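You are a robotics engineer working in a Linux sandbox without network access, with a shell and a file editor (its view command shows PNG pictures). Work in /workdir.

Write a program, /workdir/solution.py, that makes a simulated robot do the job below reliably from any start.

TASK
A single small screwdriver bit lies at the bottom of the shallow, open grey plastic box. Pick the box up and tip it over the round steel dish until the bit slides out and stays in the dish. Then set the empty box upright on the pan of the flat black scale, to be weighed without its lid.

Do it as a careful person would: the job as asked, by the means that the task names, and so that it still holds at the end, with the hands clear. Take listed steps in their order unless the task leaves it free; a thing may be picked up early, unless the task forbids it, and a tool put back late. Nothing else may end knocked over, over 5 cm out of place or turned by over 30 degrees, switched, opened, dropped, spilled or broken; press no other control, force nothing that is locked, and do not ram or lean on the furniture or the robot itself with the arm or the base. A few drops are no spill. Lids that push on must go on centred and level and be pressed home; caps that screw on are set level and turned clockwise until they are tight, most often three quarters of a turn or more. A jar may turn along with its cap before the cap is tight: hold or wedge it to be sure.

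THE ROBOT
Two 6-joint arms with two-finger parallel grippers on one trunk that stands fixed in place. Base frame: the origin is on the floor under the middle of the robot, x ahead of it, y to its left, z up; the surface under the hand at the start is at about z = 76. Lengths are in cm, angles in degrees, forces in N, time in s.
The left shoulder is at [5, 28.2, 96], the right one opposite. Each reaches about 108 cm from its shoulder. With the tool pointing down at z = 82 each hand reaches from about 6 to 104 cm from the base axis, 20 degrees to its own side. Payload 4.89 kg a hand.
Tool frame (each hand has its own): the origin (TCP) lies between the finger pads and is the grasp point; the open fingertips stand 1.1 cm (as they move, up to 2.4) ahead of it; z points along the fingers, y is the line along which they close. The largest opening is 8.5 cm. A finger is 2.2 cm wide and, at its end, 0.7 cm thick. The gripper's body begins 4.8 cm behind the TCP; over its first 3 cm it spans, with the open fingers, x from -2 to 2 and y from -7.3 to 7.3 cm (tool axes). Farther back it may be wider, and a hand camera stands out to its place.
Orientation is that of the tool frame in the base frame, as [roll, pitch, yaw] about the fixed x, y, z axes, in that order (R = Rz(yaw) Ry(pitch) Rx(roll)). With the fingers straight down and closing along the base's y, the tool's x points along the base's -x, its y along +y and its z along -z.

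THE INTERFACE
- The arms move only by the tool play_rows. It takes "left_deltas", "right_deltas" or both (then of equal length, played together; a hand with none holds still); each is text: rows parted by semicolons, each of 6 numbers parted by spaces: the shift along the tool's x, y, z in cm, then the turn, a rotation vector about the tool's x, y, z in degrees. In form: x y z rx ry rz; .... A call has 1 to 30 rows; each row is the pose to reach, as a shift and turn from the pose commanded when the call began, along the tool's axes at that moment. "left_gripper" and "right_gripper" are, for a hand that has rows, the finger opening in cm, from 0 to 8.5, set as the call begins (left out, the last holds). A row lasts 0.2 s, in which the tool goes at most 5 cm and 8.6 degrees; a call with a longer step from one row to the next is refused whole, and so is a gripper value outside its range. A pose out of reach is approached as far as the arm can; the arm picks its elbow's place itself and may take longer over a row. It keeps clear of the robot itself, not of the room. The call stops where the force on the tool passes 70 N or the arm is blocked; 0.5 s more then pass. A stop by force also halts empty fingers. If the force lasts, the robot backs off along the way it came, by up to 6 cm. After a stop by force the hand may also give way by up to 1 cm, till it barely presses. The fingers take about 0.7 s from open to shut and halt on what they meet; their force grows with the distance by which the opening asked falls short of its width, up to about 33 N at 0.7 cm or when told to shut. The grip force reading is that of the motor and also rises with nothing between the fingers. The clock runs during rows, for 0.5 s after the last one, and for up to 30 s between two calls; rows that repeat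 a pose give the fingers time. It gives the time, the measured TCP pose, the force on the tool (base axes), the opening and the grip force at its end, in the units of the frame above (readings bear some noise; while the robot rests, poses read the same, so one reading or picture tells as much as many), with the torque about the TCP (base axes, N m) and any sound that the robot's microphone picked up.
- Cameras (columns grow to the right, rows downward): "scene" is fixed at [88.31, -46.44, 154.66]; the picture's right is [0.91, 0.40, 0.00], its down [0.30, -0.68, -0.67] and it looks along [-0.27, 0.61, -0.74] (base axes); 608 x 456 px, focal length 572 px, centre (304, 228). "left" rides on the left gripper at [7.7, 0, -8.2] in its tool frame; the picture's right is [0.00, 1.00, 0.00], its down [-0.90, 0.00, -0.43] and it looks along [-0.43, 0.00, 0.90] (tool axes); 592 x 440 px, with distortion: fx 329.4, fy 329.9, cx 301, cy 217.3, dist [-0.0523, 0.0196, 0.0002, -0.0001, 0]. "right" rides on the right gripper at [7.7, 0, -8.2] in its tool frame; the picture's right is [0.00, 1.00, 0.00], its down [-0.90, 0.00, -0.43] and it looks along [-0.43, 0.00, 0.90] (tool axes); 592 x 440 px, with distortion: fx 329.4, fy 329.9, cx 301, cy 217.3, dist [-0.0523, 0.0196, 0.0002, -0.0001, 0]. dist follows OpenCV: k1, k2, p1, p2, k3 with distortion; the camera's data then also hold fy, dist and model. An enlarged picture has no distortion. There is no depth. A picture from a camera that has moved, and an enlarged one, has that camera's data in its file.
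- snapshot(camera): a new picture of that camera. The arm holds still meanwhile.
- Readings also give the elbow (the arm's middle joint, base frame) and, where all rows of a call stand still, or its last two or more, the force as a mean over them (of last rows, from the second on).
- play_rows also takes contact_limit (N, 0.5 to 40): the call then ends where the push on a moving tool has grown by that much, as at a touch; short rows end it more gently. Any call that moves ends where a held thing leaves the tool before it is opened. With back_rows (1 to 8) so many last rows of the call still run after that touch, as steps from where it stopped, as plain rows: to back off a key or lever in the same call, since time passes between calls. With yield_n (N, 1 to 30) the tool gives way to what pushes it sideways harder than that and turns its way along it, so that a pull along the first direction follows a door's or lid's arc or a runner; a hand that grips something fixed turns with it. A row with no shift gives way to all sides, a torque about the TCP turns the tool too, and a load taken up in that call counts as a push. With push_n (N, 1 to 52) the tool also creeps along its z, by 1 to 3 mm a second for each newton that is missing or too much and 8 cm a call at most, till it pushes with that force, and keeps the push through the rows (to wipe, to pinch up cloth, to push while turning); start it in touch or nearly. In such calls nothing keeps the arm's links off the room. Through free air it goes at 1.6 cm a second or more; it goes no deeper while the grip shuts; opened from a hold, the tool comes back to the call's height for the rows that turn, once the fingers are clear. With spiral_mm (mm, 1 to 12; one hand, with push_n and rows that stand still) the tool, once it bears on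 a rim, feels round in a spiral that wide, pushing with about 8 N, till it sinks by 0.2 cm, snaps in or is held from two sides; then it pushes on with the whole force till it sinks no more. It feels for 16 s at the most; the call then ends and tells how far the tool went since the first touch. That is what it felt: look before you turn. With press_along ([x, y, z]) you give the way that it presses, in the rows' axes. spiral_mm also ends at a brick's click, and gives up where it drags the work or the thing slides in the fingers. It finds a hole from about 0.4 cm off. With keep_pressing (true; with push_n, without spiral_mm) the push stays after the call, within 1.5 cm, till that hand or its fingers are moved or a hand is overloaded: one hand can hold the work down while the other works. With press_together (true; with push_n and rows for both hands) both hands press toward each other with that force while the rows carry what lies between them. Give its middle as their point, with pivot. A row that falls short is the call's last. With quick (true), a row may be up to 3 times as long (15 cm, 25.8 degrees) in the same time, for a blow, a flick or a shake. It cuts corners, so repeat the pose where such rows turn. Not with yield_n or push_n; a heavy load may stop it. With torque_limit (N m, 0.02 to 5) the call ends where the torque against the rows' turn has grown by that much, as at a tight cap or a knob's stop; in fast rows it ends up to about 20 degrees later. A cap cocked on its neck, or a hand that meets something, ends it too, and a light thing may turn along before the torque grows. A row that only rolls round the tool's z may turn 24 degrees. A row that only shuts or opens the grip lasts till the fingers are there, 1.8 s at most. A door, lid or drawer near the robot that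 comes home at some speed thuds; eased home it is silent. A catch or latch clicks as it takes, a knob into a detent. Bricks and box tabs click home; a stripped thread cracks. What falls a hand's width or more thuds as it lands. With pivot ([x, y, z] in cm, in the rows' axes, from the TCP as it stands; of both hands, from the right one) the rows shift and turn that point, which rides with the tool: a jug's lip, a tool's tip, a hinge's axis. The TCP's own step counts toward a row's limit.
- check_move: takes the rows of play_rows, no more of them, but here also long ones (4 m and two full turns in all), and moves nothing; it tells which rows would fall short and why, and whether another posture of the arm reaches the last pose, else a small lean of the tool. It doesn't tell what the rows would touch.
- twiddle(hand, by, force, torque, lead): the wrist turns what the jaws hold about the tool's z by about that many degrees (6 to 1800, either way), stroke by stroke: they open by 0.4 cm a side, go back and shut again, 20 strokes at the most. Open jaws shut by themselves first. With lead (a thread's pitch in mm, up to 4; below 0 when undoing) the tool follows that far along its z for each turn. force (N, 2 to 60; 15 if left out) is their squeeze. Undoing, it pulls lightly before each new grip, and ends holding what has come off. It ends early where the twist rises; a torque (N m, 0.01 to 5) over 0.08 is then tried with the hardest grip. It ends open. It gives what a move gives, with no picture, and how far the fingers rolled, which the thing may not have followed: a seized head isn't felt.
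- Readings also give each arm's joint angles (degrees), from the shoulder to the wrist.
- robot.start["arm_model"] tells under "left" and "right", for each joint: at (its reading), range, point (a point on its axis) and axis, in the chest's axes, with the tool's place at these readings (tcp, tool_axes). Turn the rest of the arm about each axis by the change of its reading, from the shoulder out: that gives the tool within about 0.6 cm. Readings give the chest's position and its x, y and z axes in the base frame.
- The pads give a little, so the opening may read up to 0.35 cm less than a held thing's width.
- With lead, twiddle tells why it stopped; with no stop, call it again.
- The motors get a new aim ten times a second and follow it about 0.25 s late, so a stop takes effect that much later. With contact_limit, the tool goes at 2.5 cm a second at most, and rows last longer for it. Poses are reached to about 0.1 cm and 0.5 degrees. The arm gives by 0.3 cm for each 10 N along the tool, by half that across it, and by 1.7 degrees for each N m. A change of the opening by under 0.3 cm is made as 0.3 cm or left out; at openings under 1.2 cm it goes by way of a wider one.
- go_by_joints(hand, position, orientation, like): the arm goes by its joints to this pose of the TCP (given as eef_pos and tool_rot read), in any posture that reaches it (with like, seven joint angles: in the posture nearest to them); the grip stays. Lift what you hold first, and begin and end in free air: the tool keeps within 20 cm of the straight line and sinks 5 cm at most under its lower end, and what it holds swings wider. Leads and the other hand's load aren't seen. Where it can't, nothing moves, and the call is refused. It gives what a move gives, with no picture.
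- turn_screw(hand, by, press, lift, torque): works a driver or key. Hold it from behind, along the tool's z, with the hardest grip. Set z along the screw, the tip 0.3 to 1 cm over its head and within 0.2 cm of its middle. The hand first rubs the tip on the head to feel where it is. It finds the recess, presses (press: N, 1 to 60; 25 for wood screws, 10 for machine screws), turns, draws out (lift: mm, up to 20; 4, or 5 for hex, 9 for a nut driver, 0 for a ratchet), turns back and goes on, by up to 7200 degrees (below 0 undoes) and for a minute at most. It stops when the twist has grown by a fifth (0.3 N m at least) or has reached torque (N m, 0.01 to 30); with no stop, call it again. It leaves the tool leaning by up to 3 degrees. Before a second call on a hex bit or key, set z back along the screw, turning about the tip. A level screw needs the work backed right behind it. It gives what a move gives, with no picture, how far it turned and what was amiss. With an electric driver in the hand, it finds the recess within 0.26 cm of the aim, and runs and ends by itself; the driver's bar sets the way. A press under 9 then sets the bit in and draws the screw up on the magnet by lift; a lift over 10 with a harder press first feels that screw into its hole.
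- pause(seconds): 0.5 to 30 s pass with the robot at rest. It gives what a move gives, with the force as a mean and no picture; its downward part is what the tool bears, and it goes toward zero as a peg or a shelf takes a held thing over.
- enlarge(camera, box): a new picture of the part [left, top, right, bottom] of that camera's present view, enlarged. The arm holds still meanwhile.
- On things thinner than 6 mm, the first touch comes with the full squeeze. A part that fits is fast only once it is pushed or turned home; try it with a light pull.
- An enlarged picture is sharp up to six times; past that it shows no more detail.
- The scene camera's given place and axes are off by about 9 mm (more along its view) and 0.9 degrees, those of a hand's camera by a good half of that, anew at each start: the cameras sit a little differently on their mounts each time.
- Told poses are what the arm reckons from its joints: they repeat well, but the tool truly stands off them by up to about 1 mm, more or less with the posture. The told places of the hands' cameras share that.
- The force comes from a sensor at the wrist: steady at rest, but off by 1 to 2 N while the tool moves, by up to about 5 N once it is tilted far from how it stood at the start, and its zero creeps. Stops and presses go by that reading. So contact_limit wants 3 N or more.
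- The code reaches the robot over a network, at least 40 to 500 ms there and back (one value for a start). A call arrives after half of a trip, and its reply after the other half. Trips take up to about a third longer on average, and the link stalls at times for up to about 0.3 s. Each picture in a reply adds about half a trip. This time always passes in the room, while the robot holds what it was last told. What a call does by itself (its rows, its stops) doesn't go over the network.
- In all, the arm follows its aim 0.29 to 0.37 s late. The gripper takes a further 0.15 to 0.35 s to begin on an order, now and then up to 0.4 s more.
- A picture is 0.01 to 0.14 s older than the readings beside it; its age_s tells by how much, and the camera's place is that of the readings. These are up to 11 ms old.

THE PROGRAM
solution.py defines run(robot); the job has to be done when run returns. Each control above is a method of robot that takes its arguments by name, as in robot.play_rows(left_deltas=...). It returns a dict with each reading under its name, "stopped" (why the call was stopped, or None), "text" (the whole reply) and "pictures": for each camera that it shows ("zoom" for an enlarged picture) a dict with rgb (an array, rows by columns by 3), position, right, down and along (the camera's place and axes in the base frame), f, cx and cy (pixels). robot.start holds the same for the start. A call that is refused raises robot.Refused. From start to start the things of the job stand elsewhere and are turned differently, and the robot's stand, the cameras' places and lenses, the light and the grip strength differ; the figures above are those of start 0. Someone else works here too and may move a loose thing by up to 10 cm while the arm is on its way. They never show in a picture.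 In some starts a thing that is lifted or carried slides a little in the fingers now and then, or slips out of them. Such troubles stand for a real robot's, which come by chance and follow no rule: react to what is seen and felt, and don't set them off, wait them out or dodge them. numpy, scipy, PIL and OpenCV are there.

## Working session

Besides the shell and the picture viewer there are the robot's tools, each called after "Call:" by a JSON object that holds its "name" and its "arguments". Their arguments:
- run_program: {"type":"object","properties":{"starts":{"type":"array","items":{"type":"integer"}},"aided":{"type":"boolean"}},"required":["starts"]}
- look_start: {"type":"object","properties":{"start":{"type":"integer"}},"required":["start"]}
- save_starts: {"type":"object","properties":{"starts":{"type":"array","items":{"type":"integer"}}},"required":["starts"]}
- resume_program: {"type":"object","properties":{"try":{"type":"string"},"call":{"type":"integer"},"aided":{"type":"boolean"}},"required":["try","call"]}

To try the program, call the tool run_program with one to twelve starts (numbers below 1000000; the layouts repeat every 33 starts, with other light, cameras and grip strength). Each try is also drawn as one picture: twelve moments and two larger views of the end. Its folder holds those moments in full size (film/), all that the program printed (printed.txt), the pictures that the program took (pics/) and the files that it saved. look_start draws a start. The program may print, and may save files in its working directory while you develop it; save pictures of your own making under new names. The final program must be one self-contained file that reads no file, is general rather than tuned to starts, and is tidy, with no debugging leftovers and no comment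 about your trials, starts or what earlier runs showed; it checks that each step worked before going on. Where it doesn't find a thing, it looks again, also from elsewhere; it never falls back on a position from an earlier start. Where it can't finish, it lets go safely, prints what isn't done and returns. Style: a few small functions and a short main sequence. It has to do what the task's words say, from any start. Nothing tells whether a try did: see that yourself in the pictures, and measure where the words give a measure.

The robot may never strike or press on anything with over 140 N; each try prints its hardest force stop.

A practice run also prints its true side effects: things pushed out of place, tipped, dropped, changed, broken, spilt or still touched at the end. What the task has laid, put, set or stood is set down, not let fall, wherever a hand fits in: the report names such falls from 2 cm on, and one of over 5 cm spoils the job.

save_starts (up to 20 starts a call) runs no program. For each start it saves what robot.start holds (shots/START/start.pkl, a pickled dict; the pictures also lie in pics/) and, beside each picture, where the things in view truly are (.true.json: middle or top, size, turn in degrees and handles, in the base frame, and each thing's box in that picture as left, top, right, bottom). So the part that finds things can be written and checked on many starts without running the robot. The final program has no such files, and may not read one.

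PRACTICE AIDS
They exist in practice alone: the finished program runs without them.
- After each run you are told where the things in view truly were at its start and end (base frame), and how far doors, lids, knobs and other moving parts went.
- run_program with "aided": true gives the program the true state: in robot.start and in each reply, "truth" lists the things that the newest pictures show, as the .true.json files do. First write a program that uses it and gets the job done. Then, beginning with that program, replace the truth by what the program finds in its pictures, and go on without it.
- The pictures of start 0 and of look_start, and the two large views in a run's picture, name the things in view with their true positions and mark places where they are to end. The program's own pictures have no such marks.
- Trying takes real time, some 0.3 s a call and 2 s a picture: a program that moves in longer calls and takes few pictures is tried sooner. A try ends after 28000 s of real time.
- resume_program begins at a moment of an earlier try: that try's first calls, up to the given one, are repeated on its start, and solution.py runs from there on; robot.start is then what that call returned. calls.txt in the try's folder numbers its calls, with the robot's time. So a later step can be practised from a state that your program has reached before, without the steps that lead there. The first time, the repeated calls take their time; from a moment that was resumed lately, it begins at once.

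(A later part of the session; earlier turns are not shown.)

Call:
{"name": "run_program", "arguments": {"starts": [9,10,11,12,13,14,15,16,17,18,19,20], "aided": true}}

```text
start 9: the program ran to its end; ended at 59 s after 50 calls; force stops 0; side effects: none; picture: runs/008_start9/film.png
truly, at the start (base frame, cm): grey project box middle [78.0, -14.0, 78.0], turned -90.0 degrees; steel parts dish middle [95.0, -10.0, 77.7], turned -90.0 degrees; parts scale pan top [84.8, 4.5, 77.8], turned -90.0 degrees; screen cleaner bottle trigger middle [49.0, -12.9, 94.0], turned to -0.0 degrees (shut 0.0, open 20.0); screen cleaner bottle middle [49.0, -16.0, 87.2], turned -90.0 degrees; lid middle [50.0, -3.0, 88.7], turned -90.0 degrees; rinsing glass middle [53.0, 7.0, 80.6], turned -90.0 degrees; alcohol bottle middle [50.0, -3.0, 82.6], turned -90.0 degrees; fan rotor middle [77.0, -28.0, 77.4], turned to -0.0 degrees (shut 0.0, open 360.0); parts scale tare button middle [74.4, -1.0, 77.9], slid to -0.0 (shut 0.0, open 0.2); computer fan middle [77.2, -28.0, 77.3], turned -100.0 degrees; project box lid middle [55.0, -50.0, 76.5], turned -90.0 degrees; screwdriver bit middle [78.0, -14.0, 76.7], turned -90.0 degrees; usb stick middle [75.0, -39.0, 76.4], turned -60.0 degrees
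truly, at the end (base frame, cm): grey project box middle [84.7, 4.5, 79.8], turned -90.0 degrees; steel parts dish middle [95.0, -10.0, 77.7], turned -90.0 degrees; parts scale pan top [84.8, 4.5, 77.8], turned -90.0 degrees; parts scale middle [83.0, 4.5, 76.9], turned -90.0 degrees; parts scale tare button middle [74.4, -1.0, 77.9], slid to -0.0 (shut 0.0, open 0.2); marker pen middle [100.0, 4.0, 76.9], turned -80.0 degrees; screen cleaner bottle trigger middle [49.0, -12.9, 94.0], turned to -0.0 degrees (shut 0.0, open 20.0); screwdriver bit middle [92.5, -10.6, 77.4], turned -48.0 degrees; top left parts cabinet drawer middle [116.3, 6.5, 100.8], slid to 0.0 (shut 0.0, open 12.5); second left parts cabinet drawer middle [116.3, 6.5, 93.5], slid to 0.0 (shut 0.0, open 12.5); screen cleaner bottle middle [49.0, -16.0, 87.2], turned -90.0 degrees; third left parts cabinet drawer middle [116.3, 6.5, 86.2], slid to 0.0 (shut 0.0, open 12.5); lid middle [50.0, -3.0, 88.7], turned -90.0 degrees; top second parts cabinet drawer middle [116.3, -3.2, 100.8], slid to 0.0 (shut 0.0, open 12.5); second second parts cabinet drawer middle [116.3, -3.2, 93.5], slid to 0.0 (shut 0.0, open 12.5); fan rotor middle [77.0, -28.0, 77.4], turned to -0.0 degrees (shut 0.0, open 360.0)
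truly, parts that move: screen cleaner bottle trigger turns from 0 (shut) to 20 (open) degrees: -0 at the start, -0 to -0 on the way, -0 at the end; fan rotor turns from 0 (shut) to 360 (open) degrees: -0 at the start, -0 to -0 on the way, -0 at the end; parts scale tare button slides from 0 (shut) to 2 (open) mm: -0 at the start, -0 to -0 on the way, -0 at the end; third second parts cabinet drawer slides from 0 (shut) to 125 (open) mm: 0 at the start, 0 to 0 on the way, 0 at the end; bottom second parts cabinet drawer slides from 0 (shut) to 125 (open) mm: 0 at the start, 0 to 0 on the way, 0 at the end; third left parts cabinet drawer slides from 0 (shut) to 125 (open) mm: 0 at the start, 0 to 0 on the way, 0 at the end; second second parts cabinet drawer slides from 0 (shut) to 125 (open) mm: 0 at the start, 0 to 0 on the way, 0 at the end; bottom left parts cabinet drawer slides from 0 (shut) to 125 (open) mm: 0 at the start, 0 to 0 on the way, 0 at the end

start 10: the program ran to its end; ended at 70 s after 50 calls; force stops 0; side effects: none; picture: runs/008_start10/film.png
truly, at the start (base frame, cm): grey project box middle [73.0, -14.0, 78.0], turned -90.0 degrees; steel parts dish middle [90.0, -10.0, 77.7], turned -90.0 degrees; parts scale pan top [79.8, 4.5, 77.8], turned -90.0 degrees; screen cleaner bottle trigger middle [44.0, -12.9, 94.0], turned to -0.0 degrees (shut 0.0, open 20.0); screen cleaner bottle middle [44.0, -16.0, 87.2], turned -90.0 degrees; lid middle [45.0, -3.0, 88.7], turned -90.0 degrees; fan rotor middle [72.0, -28.0, 77.4], turned to -0.0 degrees (shut 0.0, open 360.0); computer fan middle [72.2, -28.0, 77.3], turned -100.0 degrees; alcohol bottle middle [45.0, -3.0, 82.6], turned -90.0 degrees; screwdriver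 bit middle [73.0, -14.0, 76.7], turned -90.0 degrees; usb stick middle [70.0, -39.0, 76.4], turned -60.0 degrees; rinsing glass middle [48.0, 7.0, 80.6], turned -90.0 degrees; parts scale tare button middle [69.4, -1.0, 77.9], slid to -0.0 (shut 0.0, open 0.2); flux brush middle [81.0, -21.3, 76.8], turned 0.0 degrees; repair board middle [84.0, -28.0, 76.9], turned -82.0 degrees; project box lid middle [50.0, -50.0, 76.5], turned -90.0 degrees
truly, at the end (base frame, cm): grey project box middle [79.5, 4.1, 79.8], turned -90.0 degrees; steel parts dish middle [90.0, -10.0, 77.7], turned -90.0 degrees; parts scale pan top [79.8, 4.5, 77.8], turned -90.0 degrees; parts scale middle [78.0, 4.5, 76.9], turned -90.0 degrees; parts scale tare button middle [69.4, -1.0, 77.9], slid to -0.0 (shut 0.0, open 0.2); marker pen middle [95.0, 4.0, 76.9], turned -80.0 degrees; screwdriver bit middle [87.2, -9.9, 77.4], turned 87.0 degrees; screen cleaner bottle trigger middle [44.0, -12.9, 94.0], turned to -0.0 degrees (shut 0.0, open 20.0); top left parts cabinet drawer middle [111.3, 6.5, 100.8], slid to 0.0 (shut 0.0, open 12.5); second left parts cabinet drawer middle [111.3, 6.5, 93.5], slid to 0.0 (shut 0.0, open 12.5); third left parts cabinet drawer middle [111.3, 6.5, 86.2], slid to 0.0 (shut 0.0, open 12.5); top second parts cabinet drawer middle [111.3, -3.2, 100.8], slid to 0.0 (shut 0.0, open 12.5); second second parts cabinet drawer middle [111.3, -3.2, 93.5], slid to 0.0 (shut 0.0, open 12.5); fan rotor middle [72.0, -28.0, 77.4], turned to -0.0 degrees (shut 0.0, open 360.0); computer fan middle [72.2, -28.0, 77.3], turned -100.0 degrees; third second parts cabinet drawer middle [111.3, -3.2, 86.2], slid to 0.0 (shut 0.0, open 12.5)
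truly, parts that move: screen cleaner bottle trigger turns from 0 (shut) to 20 (open) degrees: -0 at the start, -0 to -0 on the way, -0 at the end; fan rotor turns from 0 (shut) to 360 (open) degrees: -0 at the start, -0 to -0 on the way, -0 at the end; parts scale tare button slides from 0 (shut) to 2 (open) mm: -0 at the start, -0 to -0 on the way, -0 at the end; third second parts cabinet drawer slides from 0 (shut) to 125 (open) mm: 0 at the start, 0 to 0 on the way, 0 at the end; bottom second parts cabinet drawer slides from 0 (shut) to 125 (open) mm: 0 at the start, 0 to 0 on the way, 0 at the end; second second parts cabinet drawer slides from 0 (shut) to 125 (open) mm: 0 at the start, 0 to 0 on the way, 0 at the end; third left parts cabinet drawer slides from 0 (shut) to 125 (open) mm: 0 at the start, 0 to 0 on the way, 0 at the end; third third parts cabinet drawer slides from 0 (shut) to 125 (open) mm: 0 at the start, 0 to 0 on the way, 0 at the end

start 11: the program ran to its end; ended at 88 s after 65 calls; force stops 0; side effects: none; picture: runs/008_start11/film.png
truly, at the start (base frame, cm): grey project box middle [83.0, -9.0, 78.0], turned -90.0 degrees; steel parts dish middle [100.0, -5.0, 77.7], turned -90.0 degrees; parts scale pan top [89.8, 9.5, 77.8], turned -90.0 degrees; screen cleaner bottle trigger middle [54.0, -7.9, 94.0], turned to -0.0 degrees (shut 0.0, open 20.0); screen cleaner bottle middle [54.0, -11.0, 87.2], turned -90.0 degrees; lid middle [55.0, 2.0, 88.7], turned -90.0 degrees; rinsing glass middle [58.0, 12.0, 80.6], turned -90.0 degrees; alcohol bottle middle [55.0, 2.0, 82.6], turned -90.0 degrees; fan rotor middle [82.0, -23.0, 77.4], turned to -0.0 degrees (shut 0.0, open 360.0); computer fan middle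 [82.2, -23.0, 77.3], turned -100.0 degrees; project box lid middle [60.0, -45.0, 76.5], turned -90.0 degrees; usb stick middle [80.0, -34.0, 76.4], turned -60.0 degrees; screwdriver bit middle [83.0, -9.0, 76.7], turned -90.0 degrees; parts scale tare button middle [79.4, 4.0, 77.9], slid to -0.0 (shut 0.0, open 0.2)
truly, at the end (base frame, cm): grey project box middle [89.0, 9.7, 79.8], turned -90.0 degrees; steel parts dish middle [100.0, -5.0, 77.7], turned -90.0 degrees; parts scale pan top [89.8, 9.5, 77.8], turned -90.0 degrees; parts scale middle [88.0, 9.5, 76.9], turned -90.0 degrees; parts scale tare button middle [79.4, 4.0, 77.9], slid to -0.0 (shut 0.0, open 0.2); screen cleaner bottle trigger middle [54.0, -7.9, 94.0], turned to -0.0 degrees (shut 0.0, open 20.0); marker pen middle [105.0, 9.0, 76.9], turned -80.0 degrees; screwdriver bit middle [97.5, -3.7, 77.4], turned -120.0 degrees; screen cleaner bottle middle [54.0, -11.0, 87.2], turned -90.0 degrees; third left parts cabinet drawer middle [121.3, 11.5, 86.2], slid to 0.0 (shut 0.0, open 12.5); lid middle [55.0, 2.0, 88.7], turned -90.0 degrees; top second parts cabinet drawer middle [121.3, 1.8, 100.8], slid to 0.0 (shut 0.0, open 12.5); second second parts cabinet drawer middle [121.3, 1.8, 93.5], slid to 0.0 (shut 0.0, open 12.5); rinsing glass middle [58.0, 12.0, 80.6], turned -90.0 degrees; fan rotor middle [82.0, -23.0, 77.4], turned to -0.0 degrees (shut 0.0, open 360.0); computer fan middle [82.2, -23.0, 77.3], turned -100.0 degrees
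truly, parts that move: screen cleaner bottle trigger turns from 0 (shut) to 20 (open) degrees: -0 at the start, -0 to -0 on the way, -0 at the end; fan rotor turns from 0 (shut) to 360 (open) degrees: -0 at the start, -0 to -0 on the way, -0 at the end; parts scale tare button slides from 0 (shut) to 2 (open) mm: -0 at the start, -0 to -0 on the way, -0 at the end; third second parts cabinet drawer slides from 0 (shut) to 125 (open) mm: 0 at the start, 0 to 0 on the way, 0 at the end; bottom second parts cabinet drawer slides from 0 (shut) to 125 (open) mm: 0 at the start, 0 to 0 on the way, 0 at the end; second second parts cabinet drawer slides from 0 (shut) to 125 (open) mm: 0 at the start, 0 to 0 on the way, 0 at the end; bottom left parts cabinet drawer slides from 0 (shut) to 125 (open) mm: 0 at the start, 0 to 0 on the way, 0 at the end; third third parts cabinet drawer slides from 0 (shut) to 125 (open) mm: 0 at the start, 0 to 0 on the way, 0 at the end
the box slid in the fingers

start 12: the program ran to its end; ended at 82 s after 51 calls; force stops 0; side effects: none; picture: runs/008_start12/film.png
truly, at the start (base frame, cm): grey project box middle [83.0, -4.0, 78.0], turned -90.0 degrees; steel parts dish middle [100.0, 0.0, 77.7], turned -90.0 degrees; parts scale pan top [89.8, 14.5, 77.8], turned -90.0 degrees; screen cleaner bottle trigger middle [54.0, -2.9, 94.0], turned to -0.0 degrees (shut 0.0, open 20.0); lid middle [55.0, 7.0, 88.7], turned -90.0 degrees; screen cleaner bottle middle [54.0, -6.0, 87.2], turned -90.0 degrees; rinsing glass middle [58.0, 17.0, 80.6], turned -90.0 degrees; alcohol bottle middle [55.0, 7.0, 82.6], turned -90.0 degrees; project box lid middle [60.0, -40.0, 76.5], turned -90.0 degrees; fan rotor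 middle [82.0, -18.0, 77.4], turned to -0.0 degrees (shut 0.0, open 360.0); computer fan middle [82.2, -18.0, 77.3], turned -100.0 degrees; usb stick middle [80.0, -29.0, 76.4], turned -60.0 degrees; parts scale tare button middle [79.4, 9.0, 77.9], slid to -0.0 (shut 0.0, open 0.2); screwdriver bit middle [83.0, -4.0, 76.7], turned -90.0 degrees
truly, at the end (base frame, cm): grey project box middle [86.1, 14.2, 79.8], turned -90.0 degrees; steel parts dish middle [100.0, 0.0, 77.7], turned -90.0 degrees; parts scale pan top [89.8, 14.5, 77.8], turned -90.0 degrees; parts scale middle [88.0, 14.5, 76.9], turned -90.0 degrees; parts scale tare button middle [79.4, 9.0, 77.9], slid to -0.0 (shut 0.0, open 0.2); marker pen middle [105.0, 14.0, 76.9], turned -80.0 degrees; screen cleaner bottle trigger middle [54.0, -2.9, 94.0], turned to -0.0 degrees (shut 0.0, open 20.0); screwdriver bit middle [97.8, 1.3, 77.4], turned 34.0 degrees; rinsing glass middle [58.0, 17.0, 80.6], turned -90.0 degrees; screen cleaner bottle middle [54.0, -6.0, 87.2], turned -90.0 degrees; lid middle [55.0, 7.0, 88.7], turned -90.0 degrees; second left parts cabinet drawer middle [121.3, 16.5, 93.5], slid to 0.0 (shut 0.0, open 12.5); third left parts cabinet drawer middle [121.3, 16.5, 86.2], slid to 0.0 (shut 0.0, open 12.5); fan rotor middle [82.0, -18.0, 77.4], turned to -0.0 degrees (shut 0.0, open 360.0); computer fan middle [82.2, -18.0, 77.3], turned -100.0 degrees; alcohol bottle middle [55.0, 7.0, 82.6], turned -90.0 degrees
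truly, parts that move: screen cleaner bottle trigger turns from 0 (shut) to 20 (open) degrees: -0 at the start, -0 to -0 on the way, -0 at the end; fan rotor turns from 0 (shut) to 360 (open) degrees: -0 at the start, -0 to -0 on the way, -0 at the end; parts scale tare button slides from 0 (shut) to 2 (open) mm: -0 at the start, -0 to -0 on the way, -0 at the end; third second parts cabinet drawer slides from 0 (shut) to 125 (open) mm: 0 at the start, 0 to 0 on the way, 0 at the end; bottom second parts cabinet drawer slides from 0 (shut) to 125 (open) mm: 0 at the start, 0 to 0 on the way, 0 at the end; third left parts cabinet drawer slides from 0 (shut) to 125 (open) mm: 0 at the start, 0 to 0 on the way, 0 at the end; bottom left parts cabinet drawer slides from 0 (shut) to 125 (open) mm: 0 at the start, 0 to 0 on the way, 0 at the end; third third parts cabinet drawer slides from 0 (shut) to 125 (open) mm: 0 at the start, 0 to 0 on the way, 0 at the end

start 13: the program ran to its end; ended at 54 s after 50 calls; force stops 0; side effects: none; picture: runs/008_start13/film.png
truly, at the start (base frame, cm): grey project box middle [73.0, -9.0, 78.0], turned -90.0 degrees; steel parts dish middle [90.0, -5.0, 77.7], turned -90.0 degrees; parts scale pan top [79.8, 9.5, 77.8], turned -90.0 degrees; lid middle [45.0, 2.0, 88.7], turned -90.0 degrees; screen cleaner bottle trigger middle [44.0, -7.9, 94.0], turned to -0.0 degrees (shut 0.0, open 20.0); rinsing glass middle [48.0, 12.0, 80.6], turned -90.0 degrees; screen cleaner bottle middle [44.0, -11.0, 87.2], turned -90.0 degrees; alcohol bottle middle [45.0, 2.0, 82.6], turned -90.0 degrees; project box lid middle [50.0, -45.0, 76.5], turned -90.0 degrees; parts scale tare button middle [69.4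, 4.0, 77.9], slid to -0.0 (shut 0.0, open 0.2); usb stick middle [70.0, -34.0, 76.4], turned -60.0 degrees; fan rotor middle [72.0, -23.0, 77.4], turned to -0.0 degrees (shut 0.0, open 360.0); computer fan middle [72.2, -23.0, 77.3], turned -100.0 degrees; parts scale middle [78.0, 9.5, 76.9], turned -90.0 degrees
truly, at the end (base frame, cm): grey project box middle [79.4, 9.4, 79.8], turned -91.0 degrees; steel parts dish middle [90.0, -5.0, 77.7], turned -90.0 degrees; parts scale pan top [79.8, 9.5, 77.8], turned -90.0 degrees; parts scale middle [78.0, 9.5, 76.9], turned -90.0 degrees; parts scale tare button middle [69.4, 4.0, 77.9], slid to -0.0 (shut 0.0, open 0.2); marker pen middle [95.0, 9.0, 76.9], turned -80.0 degrees; screwdriver bit middle [88.3, -2.0, 77.4], turned 27.0 degrees; screen cleaner bottle trigger middle [44.0, -7.9, 94.0], turned to -0.0 degrees (shut 0.0, open 20.0); third left parts cabinet drawer middle [111.3, 11.5, 86.2], slid to 0.0 (shut 0.0, open 12.5); fan rotor middle [72.0, -23.0, 77.4], turned to -0.0 degrees (shut 0.0, open 360.0); computer fan middle [72.2, -23.0, 77.3], turned -100.0 degrees; second second parts cabinet drawer middle [111.3, 1.8, 93.5], slid to 0.0 (shut 0.0, open 12.5); rinsing glass middle [48.0, 12.0, 80.6], turned -90.0 degrees; third second parts cabinet drawer middle [111.3, 1.8, 86.2], slid to 0.0 (shut 0.0, open 12.5); usb stick middle [70.0, -34.0, 76.4], turned -60.0 degrees; bottom left parts cabinet drawer middle [111.3, 11.5, 78.9], slid to 0.0 (shut 0.0, open 12.5)
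truly, parts that move: screen cleaner bottle trigger turns from 0 (shut) to 20 (open) degrees: -0 at the start, -0 to -0 on the way, -0 at the end; parts scale tare button slides from 0 (shut) to 2 (open) mm: -0 at the start, -0 to -0 on the way, -0 at the end; fan rotor turns from 0 (shut) to 360 (open) degrees: -0 at the start, -0 to -0 on the way, -0 at the end; third second parts cabinet drawer slides from 0 (shut) to 125 (open) mm: 0 at the start, 0 to 0 on the way, 0 at the end; bottom second parts cabinet drawer slides from 0 (shut) to 125 (open) mm: 0 at the start, 0 to 0 on the way, 0 at the end; second second parts cabinet drawer slides from 0 (shut) to 125 (open) mm: 0 at the start, 0 to 0 on the way, 0 at the end; third left parts cabinet drawer slides from 0 (shut) to 125 (open) mm: 0 at the start, 0 to 0 on the way, 0 at the end; third third parts cabinet drawer slides from 0 (shut) to 125 (open) mm: 0 at the start, 0 to 0 on the way, 0 at the end

start 14: the program ran to its end; ended at 64 s after 50 calls; force stops 0; side effects: none; picture: runs/008_start14/film.png
truly, at the start (base frame, cm): grey project box middle [78.0, -9.0, 78.0], turned -90.0 degrees; steel parts dish middle [95.0, -5.0, 77.7], turned -90.0 degrees; parts scale pan top [84.8, 9.5, 77.8], turned -90.0 degrees; lid middle [50.0, 2.0, 88.7], turned -90.0 degrees; rinsing glass middle [53.0, 12.0, 80.6], turned -90.0 degrees; screen cleaner bottle trigger middle [49.0, -7.9, 94.0], turned to -0.0 degrees (shut 0.0, open 20.0); alcohol bottle middle [50.0, 2.0, 82.6], turned -90.0 degrees; screen cleaner bottle middle [49.0, -11.0, 87.2], turned -90.0 degrees; parts scale tare button middle [74.4, 4.0, 77.9], slid to -0.0 (shut 0.0, open 0.2); project box lid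 middle [55.0, -45.0, 76.5], turned -90.0 degrees; parts scale middle [83.0, 9.5, 76.9], turned -90.0 degrees; usb stick middle [75.0, -34.0, 76.4], turned -60.0 degrees; fan rotor middle [77.0, -23.0, 77.4], turned to -0.0 degrees (shut 0.0, open 360.0); computer fan middle [77.2, -23.0, 77.3], turned -100.0 degrees
truly, at the end (base frame, cm): grey project box middle [84.7, 8.6, 79.8], turned -89.0 degrees; steel parts dish middle [95.0, -5.0, 77.7], turned -90.0 degrees; parts scale pan top [84.8, 9.5, 77.8], turned -90.0 degrees; parts scale middle [83.0, 9.5, 76.9], turned -90.0 degrees; parts scale tare button middle [74.4, 4.0, 77.9], slid to -0.0 (shut 0.0, open 0.2); marker pen middle [100.0, 9.0, 76.9], turned -80.0 degrees; screwdriver bit middle [92.2, -2.0, 77.4], turned -50.0 degrees; screen cleaner bottle trigger middle [49.0, -7.9, 94.0], turned to -0.0 degrees (shut 0.0, open 20.0); top left parts cabinet drawer middle [116.3, 11.5, 100.8], slid to 0.0 (shut 0.0, open 12.5); second left parts cabinet drawer middle [116.3, 11.5, 93.5], slid to 0.0 (shut 0.0, open 12.5); third left parts cabinet drawer middle [116.3, 11.5, 86.2], slid to 0.0 (shut 0.0, open 12.5); top second parts cabinet drawer middle [116.3, 1.8, 100.8], slid to 0.0 (shut 0.0, open 12.5); screen cleaner bottle middle [49.0, -11.0, 87.2], turned -90.0 degrees; second second parts cabinet drawer middle [116.3, 1.8, 93.5], slid to 0.0 (shut 0.0, open 12.5); fan rotor middle [77.0, -23.0, 77.4], turned to -0.0 degrees (shut 0.0, open 360.0); computer fan middle [77.2, -23.0, 77.3], turned -100.0 degrees
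truly, parts that move: screen cleaner bottle trigger turns from 0 (shut) to 20 (open) degrees: -0 at the start, -0 to -0 on the way, -0 at the end; parts scale tare button slides from 0 (shut) to 2 (open) mm: -0 at the start, -0 to -0 on the way, -0 at the end; fan rotor turns from 0 (shut) to 360 (open) degrees: -0 at the start, -0 to -0 on the way, -0 at the end; third second parts cabinet drawer slides from 0 (shut) to 125 (open) mm: 0 at the start, 0 to 0 on the way, 0 at the end; bottom second parts cabinet drawer slides from 0 (shut) to 125 (open) mm: 0 at the start, 0 to 0 on the way, 0 at the end; second second parts cabinet drawer slides from 0 (shut) to 125 (open) mm: 0 at the start, 0 to 0 on the way, 0 at the end; third left parts cabinet drawer slides from 0 (shut) to 125 (open) mm: 0 at the start, 0 to 0 on the way, 0 at the end; third third parts cabinet drawer slides from 0 (shut) to 125 (open) mm: 0 at the start, 0 to 0 on the way, 0 at the end

start 15: the program ran to its end; ended at 59 s after 51 calls; force stops 0; side effects: none; picture: runs/008_start15/film.png
truly, at the start (base frame, cm): grey project box middle [78.0, -14.0, 78.0], turned -90.0 degrees; steel parts dish middle [95.0, -10.0, 77.7], turned -90.0 degrees; parts scale pan top [84.8, 4.5, 77.8], turned -90.0 degrees; screen cleaner bottle trigger middle [49.0, -12.9, 94.0], turned to -0.0 degrees (shut 0.0, open 20.0); screen cleaner bottle middle [49.0, -16.0, 87.2], turned -90.0 degrees; lid middle [50.0, -3.0, 88.7], turned -90.0 degrees; alcohol bottle middle [50.0, -3.0, 82.6], turned -90.0 degrees; rinsing glass middle [53.0, 7.0, 80.6], turned -90.0 degrees; fan rotor middle [77.0, -28.0, 77.4], turned to -0.0 degrees (shut 0.0, open 360.0); computer fan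 middle [77.2, -28.0, 77.3], turned -100.0 degrees; parts scale tare button middle [74.4, -1.0, 77.9], slid to -0.0 (shut 0.0, open 0.2); screwdriver bit middle [78.0, -14.0, 76.7], turned -90.0 degrees; parts scale middle [83.0, 4.5, 76.9], turned -90.0 degrees; usb stick middle [75.0, -39.0, 76.4], turned -60.0 degrees
truly, at the end (base frame, cm): grey project box middle [84.8, 4.2, 79.8], turned -89.0 degrees; steel parts dish middle [95.0, -10.0, 77.7], turned -90.0 degrees; parts scale pan top [84.8, 4.5, 77.8], turned -90.0 degrees; parts scale middle [83.0, 4.5, 76.9], turned -90.0 degrees; parts scale tare button middle [74.4, -1.0, 77.9], slid to -0.0 (shut 0.0, open 0.2); marker pen middle [100.0, 4.0, 76.9], turned -80.0 degrees; screen cleaner bottle trigger middle [49.0, -12.9, 94.0], turned to -0.0 degrees (shut 0.0, open 20.0); screwdriver bit middle [94.6, -10.3, 77.4], turned 65.0 degrees; top left parts cabinet drawer middle [116.3, 6.5, 100.8], slid to 0.0 (shut 0.0, open 12.5); second left parts cabinet drawer middle [116.3, 6.5, 93.5], slid to 0.0 (shut 0.0, open 12.5); screen cleaner bottle middle [49.0, -16.0, 87.2], turned -90.0 degrees; third left parts cabinet drawer middle [116.3, 6.5, 86.2], slid to 0.0 (shut 0.0, open 12.5); top second parts cabinet drawer middle [116.3, -3.2, 100.8], slid to 0.0 (shut 0.0, open 12.5); lid middle [50.0, -3.0, 88.7], turned -90.0 degrees; second second parts cabinet drawer middle [116.3, -3.2, 93.5], slid to 0.0 (shut 0.0, open 12.5); fan rotor middle [77.0, -28.0, 77.4], turned to -0.0 degrees (shut 0.0, open 360.0)
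truly, parts that move: screen cleaner bottle trigger turns from 0 (shut) to 20 (open) degrees: -0 at the start, -0 to -0 on the way, -0 at the end; fan rotor turns from 0 (shut) to 360 (open) degrees: -0 at the start, -0 to -0 on the way, -0 at the end; parts scale tare button slides from 0 (shut) to 2 (open) mm: -0 at the start, -0 to -0 on the way, -0 at the end; third second parts cabinet drawer slides from 0 (shut) to 125 (open) mm: 0 at the start, 0 to 0 on the way, 0 at the end; bottom second parts cabinet drawer slides from 0 (shut) to 125 (open) mm: 0 at the start, 0 to 0 on the way, 0 at the end; second second parts cabinet drawer slides from 0 (shut) to 125 (open) mm: 0 at the start, 0 to 0 on the way, 0 at the end; third left parts cabinet drawer slides from 0 (shut) to 125 (open) mm: 0 at the start, 0 to 0 on the way, 0 at the end; third third parts cabinet drawer slides from 0 (shut) to 125 (open) mm: 0 at the start, 0 to 0 on the way, 0 at the end

start 16: the program ran to its end; ended at 150 s after 78 calls; force stops 0; side effects: project box is still touched; picture: runs/008_start16/film.png
truly, at the start (base frame, cm): grey project box middle [73.0, -14.0, 78.0], turned -90.0 degrees; steel parts dish middle [90.0, -10.0, 77.7], turned -90.0 degrees; parts scale pan top [79.8, 4.5, 77.8], turned -90.0 degrees; screen cleaner bottle trigger middle [44.0, -12.9, 94.0], turned to -0.0 degrees (shut 0.0, open 20.0); lid middle [45.0, -3.0, 88.7], turned -90.0 degrees; screen cleaner bottle middle [44.0, -16.0, 87.2], turned -90.0 degrees; rinsing glass middle [48.0, 7.0, 80.6], turned -90.0 degrees; parts scale tare button middle [69.4, -1.0, 77.9], slid to -0.0 (shut 0.0, open 0.2); alcohol bottle middle [45.0, -3.0, 82.6], turned -90.0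 degrees; parts scale middle [78.0, 4.5, 76.9], turned -90.0 degrees; fan rotor middle [72.0, -28.0, 77.4], turned to -0.0 degrees (shut 0.0, open 360.0); computer fan middle [72.2, -28.0, 77.3], turned -100.0 degrees
truly, at the end (base frame, cm): grey project box middle [73.4, 5.4, 107.4], turned -92.0 degrees; steel parts dish middle [90.0, -10.0, 77.7], turned -90.0 degrees; parts scale pan top [79.8, 4.5, 77.8], turned -90.0 degrees; screwdriver bit middle [71.6, 2.0, 106.0], turned -95.0 degrees; screen cleaner bottle trigger middle [44.0, -12.9, 94.0], turned to -0.0 degrees (shut 0.0, open 20.0); parts scale middle [78.0, 4.5, 76.9], turned -90.0 degrees; parts scale tare button middle [69.4, -1.0, 77.9], slid to -0.0 (shut 0.0, open 0.2); fan rotor middle [72.0, -28.0, 77.4], turned to -0.0 degrees (shut 0.0, open 360.0); computer fan middle [72.2, -28.0, 77.3], turned -100.0 degrees; lid middle [45.0, -3.0, 88.7], turned -90.0 degrees; screen cleaner bottle middle [44.0, -16.0, 87.2], turned -90.0 degrees; flux brush middle [81.0, -21.3, 76.8], turned 0.0 degrees; marker pen middle [95.0, 4.0, 76.9], turned -80.0 degrees; repair board middle [84.0, -28.0, 76.9], turned -82.0 degrees; usb stick middle [70.0, -39.0, 76.4], turned -60.0 degrees; rinsing glass middle [48.0, 7.0, 80.6], turned -90.0 degrees
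truly, parts that move: screen cleaner bottle trigger turns from 0 (shut) to 20 (open) degrees: -0 at the start, -0 to -0 on the way, -0 at the end; parts scale tare button slides from 0 (shut) to 2 (open) mm: -0 at the start, -0 to -0 on the way, -0 at the end; fan rotor turns from 0 (shut) to 360 (open) degrees: -0 at the start, -0 to -0 on the way, -0 at the end; third second parts cabinet drawer slides from 0 (shut) to 125 (open) mm: 0 at the start, 0 to 0 on the way, 0 at the end; bottom second parts cabinet drawer slides from 0 (shut) to 125 (open) mm: 0 at the start, 0 to 0 on the way, 0 at the end; second second parts cabinet drawer slides from 0 (shut) to 125 (open) mm: 0 at the start, 0 to 0 on the way, 0 at the end; third left parts cabinet drawer slides from 0 (shut) to 125 (open) mm: 0 at the start, 0 to 0 on the way, 0 at the end; third third parts cabinet drawer slides from 0 (shut) to 125 (open) mm: 0 at the start, 0 to 0 on the way, 0 at the end
the box slid in the fingers
the left arm did not get through: stopped in row 3 (left hand): the held thing left the tool; the commanded pose is now the measured one
the box was not found
the box was not found
the box was not found

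start 17: the program ran to its end; ended at 78 s after 50 calls; force stops 0; side effects: none; picture: runs/008_start17/film.png
truly, at the start (base frame, cm): grey project box middle [83.0, -9.0, 78.0], turned -90.0 degrees; steel parts dish middle [100.0, -5.0, 77.7], turned -90.0 degrees; parts scale pan top [89.8, 9.5, 77.8], turned -90.0 degrees; screen cleaner bottle trigger middle [54.0, -7.9, 94.0], turned to -0.0 degrees (shut 0.0, open 20.0); screen cleaner bottle middle [54.0, -11.0, 87.2], turned -90.0 degrees; lid middle [55.0, 2.0, 88.7], turned -90.0 degrees; project box lid middle [60.0, -45.0, 76.5], turned -90.0 degrees; rinsing glass middle [58.0, 12.0, 80.6], turned -90.0 degrees; usb stick middle [80.0, -34.0, 76.4], turned -60.0 degrees; fan rotor middle [82.0, -23.0, 77.4], turned to -0.0 degrees (shut 0.0, open 360.0); computer fan middle [82.2, -23.0, 77.3], turned -100.0 degrees; alcohol bottle middle [55.0, 2.0, 82.6], turned -90.0 degrees
truly, at the end (base frame, cm): grey project box middle [89.5, 9.1, 79.8], turned -90.0 degrees; steel parts dish middle [100.0, -5.0, 77.7], turned -90.0 degrees; parts scale pan top [89.8, 9.5, 77.8], turned -90.0 degrees; parts scale middle [88.0, 9.5, 76.9], turned -90.0 degrees; parts scale tare button middle [79.4, 4.0, 77.9], slid to -0.0 (shut 0.0, open 0.2); screen cleaner bottle trigger middle [54.0, -7.9, 94.0], turned to -0.0 degrees (shut 0.0, open 20.0); marker pen middle [105.0, 9.0, 76.9], turned -80.0 degrees; screwdriver bit middle [99.4, -3.5, 77.4], turned -55.0 degrees; top left parts cabinet drawer middle [121.3, 11.5, 100.8], slid to 0.0 (shut 0.0, open 12.5); second left parts cabinet drawer middle [121.3, 11.5, 93.5], slid to 0.0 (shut 0.0, open 12.5); screen cleaner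 bottle middle [54.0, -11.0, 87.2], turned -90.0 degrees; third left parts cabinet drawer middle [121.3, 11.5, 86.2], slid to 0.0 (shut 0.0, open 12.5); top second parts cabinet drawer middle [121.3, 1.8, 100.8], slid to 0.0 (shut 0.0, open 12.5); second second parts cabinet drawer middle [121.3, 1.8, 93.5], slid to 0.0 (shut 0.0, open 12.5); lid middle [55.0, 2.0, 88.7], turned -90.0 degrees; third second parts cabinet drawer middle [121.3, 1.8, 86.2], slid to 0.0 (shut 0.0, open 12.5)
truly, parts that move: screen cleaner bottle trigger turns from 0 (shut) to 20 (open) degrees: -0 at the start, -0 to -0 on the way, -0 at the end; fan rotor turns from 0 (shut) to 360 (open) degrees: -0 at the start, -0 to -0 on the way, -0 at the end; parts scale tare button slides from 0 (shut) to 2 (open) mm: -0 at the start, -0 to -0 on the way, -0 at the end; third second parts cabinet drawer slides from 0 (shut) to 125 (open) mm: 0 at the start, 0 to 0 on the way, 0 at the end; bottom second parts cabinet drawer slides from 0 (shut) to 125 (open) mm: 0 at the start, 0 to 0 on the way, 0 at the end; second second parts cabinet drawer slides from 0 (shut) to 125 (open) mm: 0 at the start, 0 to 0 on the way, 0 at the end; third left parts cabinet drawer slides from 0 (shut) to 125 (open) mm: 0 at the start, 0 to 0 on the way, 0 at the end; bottom left parts cabinet drawer slides from 0 (shut) to 125 (open) mm: 0 at the start, 0 to 0 on the way, 0 at the end

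start 18: the program ran to its end; ended at 105 s after 73 calls; force stops 0; side effects: none; picture: runs/008_start18/film.png
truly, at the start (base frame, cm): grey project box middle [83.0, -4.0, 78.0], turned -90.0 degrees; steel parts dish middle [100.0, 0.0, 77.7], turned -90.0 degrees; parts scale pan top [89.8, 14.5, 77.8], turned -90.0 degrees; screen cleaner bottle trigger middle [54.0, -2.9, 94.0], turned to -0.0 degrees (shut 0.0, open 20.0); screen cleaner bottle middle [54.0, -6.0, 87.2], turned -90.0 degrees; lid middle [55.0, 7.0, 88.7], turned -90.0 degrees; rinsing glass middle [58.0, 17.0, 80.6], turned -90.0 degrees; alcohol bottle middle [55.0, 7.0, 82.6], turned -90.0 degrees; project box lid middle [60.0, -40.0, 76.5], turned -90.0 degrees; fan rotor middle [82.0, -18.0, 77.4], turned to -0.0 degrees (shut 0.0, open 360.0); computer fan middle [82.2, -18.0, 77.3], turned -100.0 degrees; usb stick middle [80.0, -29.0, 76.4], turned -60.0 degrees; screwdriver bit middle [83.0, -4.0, 76.7], turned -90.0 degrees
truly, at the end (base frame, cm): grey project box middle [89.3, 14.4, 79.8], turned -91.0 degrees; steel parts dish middle [100.0, 0.0, 77.7], turned -90.0 degrees; parts scale pan top [89.8, 14.5, 77.8], turned -90.0 degrees; parts scale middle [88.0, 14.5, 76.9], turned -90.0 degrees; parts scale tare button middle [79.4, 9.0, 77.9], slid to -0.0 (shut 0.0, open 0.2); marker pen middle [105.0, 14.0, 76.9], turned -80.0 degrees; screwdriver bit middle [96.6, 1.7, 77.4], turned -19.0 degrees; screen cleaner bottle trigger middle [54.0, -2.9, 94.0], turned to -0.0 degrees (shut 0.0, open 20.0); top left parts cabinet drawer middle [121.3, 16.5, 100.8], slid to 0.0 (shut 0.0, open 12.5); second left parts cabinet drawer middle [121.3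, 16.5, 93.5], slid to 0.0 (shut 0.0, open 12.5); screen cleaner bottle middle [54.0, -6.0, 87.2], turned -90.0 degrees; third left parts cabinet drawer middle [121.3, 16.5, 86.2], slid to 0.0 (shut 0.0, open 12.5); top second parts cabinet drawer middle [121.3, 6.8, 100.8], slid to 0.0 (shut 0.0, open 12.5); second second parts cabinet drawer middle [121.3, 6.8, 93.5], slid to 0.0 (shut 0.0, open 12.5); rinsing glass middle [58.0, 17.0, 80.6], turned -90.0 degrees; third second parts cabinet drawer middle [121.3, 6.8, 86.2], slid to 0.0 (shut 0.0, open 12.5)
truly, parts that move: screen cleaner bottle trigger turns from 0 (shut) to 20 (open) degrees: -0 at the start, -0 to -0 on the way, -0 at the end; fan rotor turns from 0 (shut) to 360 (open) degrees: -0 at the start, -0 to -0 on the way, -0 at the end; parts scale tare button slides from 0 (shut) to 2 (open) mm: -0 at the start, -0 to -0 on the way, -0 at the end; third second parts cabinet drawer slides from 0 (shut) to 125 (open) mm: 0 at the start, 0 to 0 on the way, 0 at the end; bottom second parts cabinet drawer slides from 0 (shut) to 125 (open) mm: 0 at the start, 0 to 0 on the way, 0 at the end; third left parts cabinet drawer slides from 0 (shut) to 125 (open) mm: 0 at the start, 0 to 0 on the way, 0 at the end; second second parts cabinet drawer slides from 0 (shut) to 125 (open) mm: 0 at the start, 0 to 0 on the way, 0 at the end; bottom left parts cabinet drawer slides from 0 (shut) to 125 (open) mm: 0 at the start, 0 to 0 on the way, 0 at the end
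the box slid in the fingers

start 19: the program ran to its end; ended at 117 s after 80 calls; force stops 0; side effects: none; picture: runs/008_start19/film.png
truly, at the start (base frame, cm): grey project box middle [73.0, -9.0, 78.0], turned -90.0 degrees; steel parts dish middle [90.0, -5.0, 77.7], turned -90.0 degrees; parts scale pan top [79.8, 9.5, 77.8], turned -90.0 degrees; screen cleaner bottle middle [44.0, -11.0, 87.2], turned -90.0 degrees; fan rotor middle [72.0, -23.0, 77.4], turned to -0.0 degrees (shut 0.0, open 360.0); usb stick middle [70.0, -34.0, 76.4], turned -60.0 degrees; computer fan middle [72.2, -23.0, 77.3], turned -100.0 degrees; lid middle [45.0, 2.0, 88.7], turned -90.0 degrees; project box lid middle [50.0, -45.0, 76.5], turned -90.0 degrees; rinsing glass middle [48.0, 12.0, 80.6], turned -90.0 degrees; screwdriver bit middle [73.0, -9.0, 76.7], turned -90.0 degrees; repair board middle [84.0, -23.0, 76.9], turned -82.0 degrees; soldering station plug middle [77.0, -52.0, 79.3], turned 0.0 degrees; flux brush middle [81.0, -16.3, 76.8], turned 0.0 degrees; alcohol bottle middle [45.0, 2.0, 82.6], turned -90.0 degrees
truly, at the end (base frame, cm): grey project box middle [81.5, -5.9, 78.0], turned -94.0 degrees; steel parts dish middle [91.3, -5.4, 77.7], turned -96.0 degrees; parts scale pan top [79.8, 9.5, 77.8], turned -90.0 degrees; parts scale middle [78.0, 9.5, 76.9], turned -90.0 degrees; parts scale tare button middle [69.4, 4.0, 77.9], slid to -0.0 (shut 0.0, open 0.2); screwdriver bit middle [79.7, -8.9, 76.7], turned -98.0 degrees; marker pen middle [95.0, 9.0, 76.9], turned -80.0 degrees; flux brush middle [81.0, -16.3, 76.8], turned 0.0 degrees; top second parts cabinet drawer middle [111.3, 1.8, 100.8], slid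 to 0.0 (shut 0.0, open 12.5); second second parts cabinet drawer middle [111.3, 1.8, 93.5], slid to 0.0 (shut 0.0, open 12.5); top left parts cabinet drawer middle [111.3, 11.5, 100.8], slid to 0.0 (shut 0.0, open 12.5); second left parts cabinet drawer middle [111.3, 11.5, 93.5], slid to 0.0 (shut 0.0, open 12.5); top third parts cabinet drawer middle [111.3, -7.9, 100.8], slid to 0.0 (shut 0.0, open 12.5); third second parts cabinet drawer middle [111.3, 1.8, 86.2], slid to 0.0 (shut 0.0, open 12.5); second third parts cabinet drawer middle [111.3, -7.9, 93.5], slid to 0.0 (shut 0.0, open 12.5); sponge middle [94.4, -18.8, 77.7]
truly, parts that move: fan rotor turns from 0 (shut) to 360 (open) degrees: -0 at the start, -0 to -0 on the way, -0 at the end; parts scale tare button slides from 0 (shut) to 2 (open) mm: -0 at the start, -0 to -0 on the way, -0 at the end; third second parts cabinet drawer slides from 0 (shut) to 125 (open) mm: 0 at the start, 0 to 0 on the way, 0 at the end; bottom second parts cabinet drawer slides from 0 (shut) to 125 (open) mm: 0 at the start, 0 to 0 on the way, 0 at the end; second second parts cabinet drawer slides from 0 (shut) to 125 (open) mm: 0 at the start, 0 to 0 on the way, 0 at the end; third left parts cabinet drawer slides from 0 (shut) to 125 (open) mm: 0 at the start, 0 to 0 on the way, 0 at the end; third third parts cabinet drawer slides from 0 (shut) to 125 (open) mm: 0 at the start, 0 to 0 on the way, 0 at the end; bottom left parts cabinet drawer slides from 0 (shut) to 125 (open) mm: 0 at the start, 0 to 0 on the way, 0 at the end
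the box slid in the fingers
the box slid in the fingers
the left arm did not get through: stopped in row 5 (left hand): the held thing left the tool; the commanded pose is now the measured one
the fingers met something
the fingers met something

start 20: the program ran to its end; ended at 62 s after 50 calls; force stops 0; side effects: none; picture: runs/008_start20/film.png
truly, at the start (base frame, cm): grey project box middle [78.0, -9.0, 78.0], turned -90.0 degrees; steel parts dish middle [95.0, -5.0, 77.7], turned -90.0 degrees; parts scale pan top [84.8, 9.5, 77.8], turned -90.0 degrees; screen cleaner bottle trigger middle [49.0, -7.9, 94.0], turned to -0.0 degrees (shut 0.0, open 20.0); lid middle [50.0, 2.0, 88.7], turned -90.0 degrees; rinsing glass middle [53.0, 12.0, 80.6], turned -90.0 degrees; screen cleaner bottle middle [49.0, -11.0, 87.2], turned -90.0 degrees; alcohol bottle middle [50.0, 2.0, 82.6], turned -90.0 degrees; parts scale tare button middle [74.4, 4.0, 77.9], slid to -0.0 (shut 0.0, open 0.2); parts scale middle [83.0, 9.5, 76.9], turned -90.0 degrees; project box lid middle [55.0, -45.0, 76.5], turned -90.0 degrees
truly, at the end (base frame, cm): grey project box middle [83.9, 9.0, 79.8], turned -89.0 degrees; steel parts dish middle [95.0, -5.0, 77.7], turned -90.0 degrees; parts scale pan top [84.8, 9.5, 77.8], turned -90.0 degrees; parts scale middle [83.0, 9.5, 76.9], turned -90.0 degrees; parts scale tare button middle [74.4, 4.0, 77.9], slid to -0.0 (shut 0.0, open 0.2); marker pen middle [100.0, 9.0, 76.9], turned -80.0 degrees; screen cleaner bottle trigger middle [49.0, -7.9, 94.0], turned to -0.0 degrees (shut 0.0, open 20.0); screwdriver bit middle [92.3, -5.0, 77.4], turned 105.0 degrees; top left parts cabinet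 drawer middle [116.3, 11.5, 100.8], slid to 0.0 (shut 0.0, open 12.5); second left parts cabinet drawer middle [116.3, 11.5, 93.5], slid to 0.0 (shut 0.0, open 12.5); screen cleaner bottle middle [49.0, -11.0, 87.2], turned -90.0 degrees; third left parts cabinet drawer middle [116.3, 11.5, 86.2], slid to 0.0 (shut 0.0, open 12.5); top second parts cabinet drawer middle [116.3, 1.8, 100.8], slid to 0.0 (shut 0.0, open 12.5); fan rotor middle [77.0, -23.0, 77.4], turned to -0.0 degrees (shut 0.0, open 360.0); second second parts cabinet drawer middle [116.3, 1.8, 93.5], slid to 0.0 (shut 0.0, open 12.5); computer fan middle [77.2, -23.0, 77.3], turned -100.0 degrees
truly, parts that move: screen cleaner bottle trigger turns from 0 (shut) to 20 (open) degrees: -0 at the start, -0 to -0 on the way, -0 at the end; parts scale tare button slides from 0 (shut) to 2 (open) mm: -0 at the start, -0 to -0 on the way, -0 at the end; fan rotor turns from 0 (shut) to 360 (open) degrees: -0 at the start, -0 to -0 on the way, -0 at the end; third second parts cabinet drawer slides from 0 (shut) to 125 (open) mm: 0 at the start, 0 to 0 on the way, 0 at the end; bottom second parts cabinet drawer slides from 0 (shut) to 125 (open) mm: 0 at the start, 0 to 0 on the way, 0 at the end; second second parts cabinet drawer slides from 0 (shut) to 125 (open) mm: 0 at the start, 0 to 0 on the way, 0 at the end; third left parts cabinet drawer slides from 0 (shut) to 125 (open) mm: 0 at the start, 0 to 0 on the way, 0 at the end; third third parts cabinet drawer slides from 0 (shut) to 125 (open) mm: 0 at the start, 0 to 0 on the way, 0 at the end
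```

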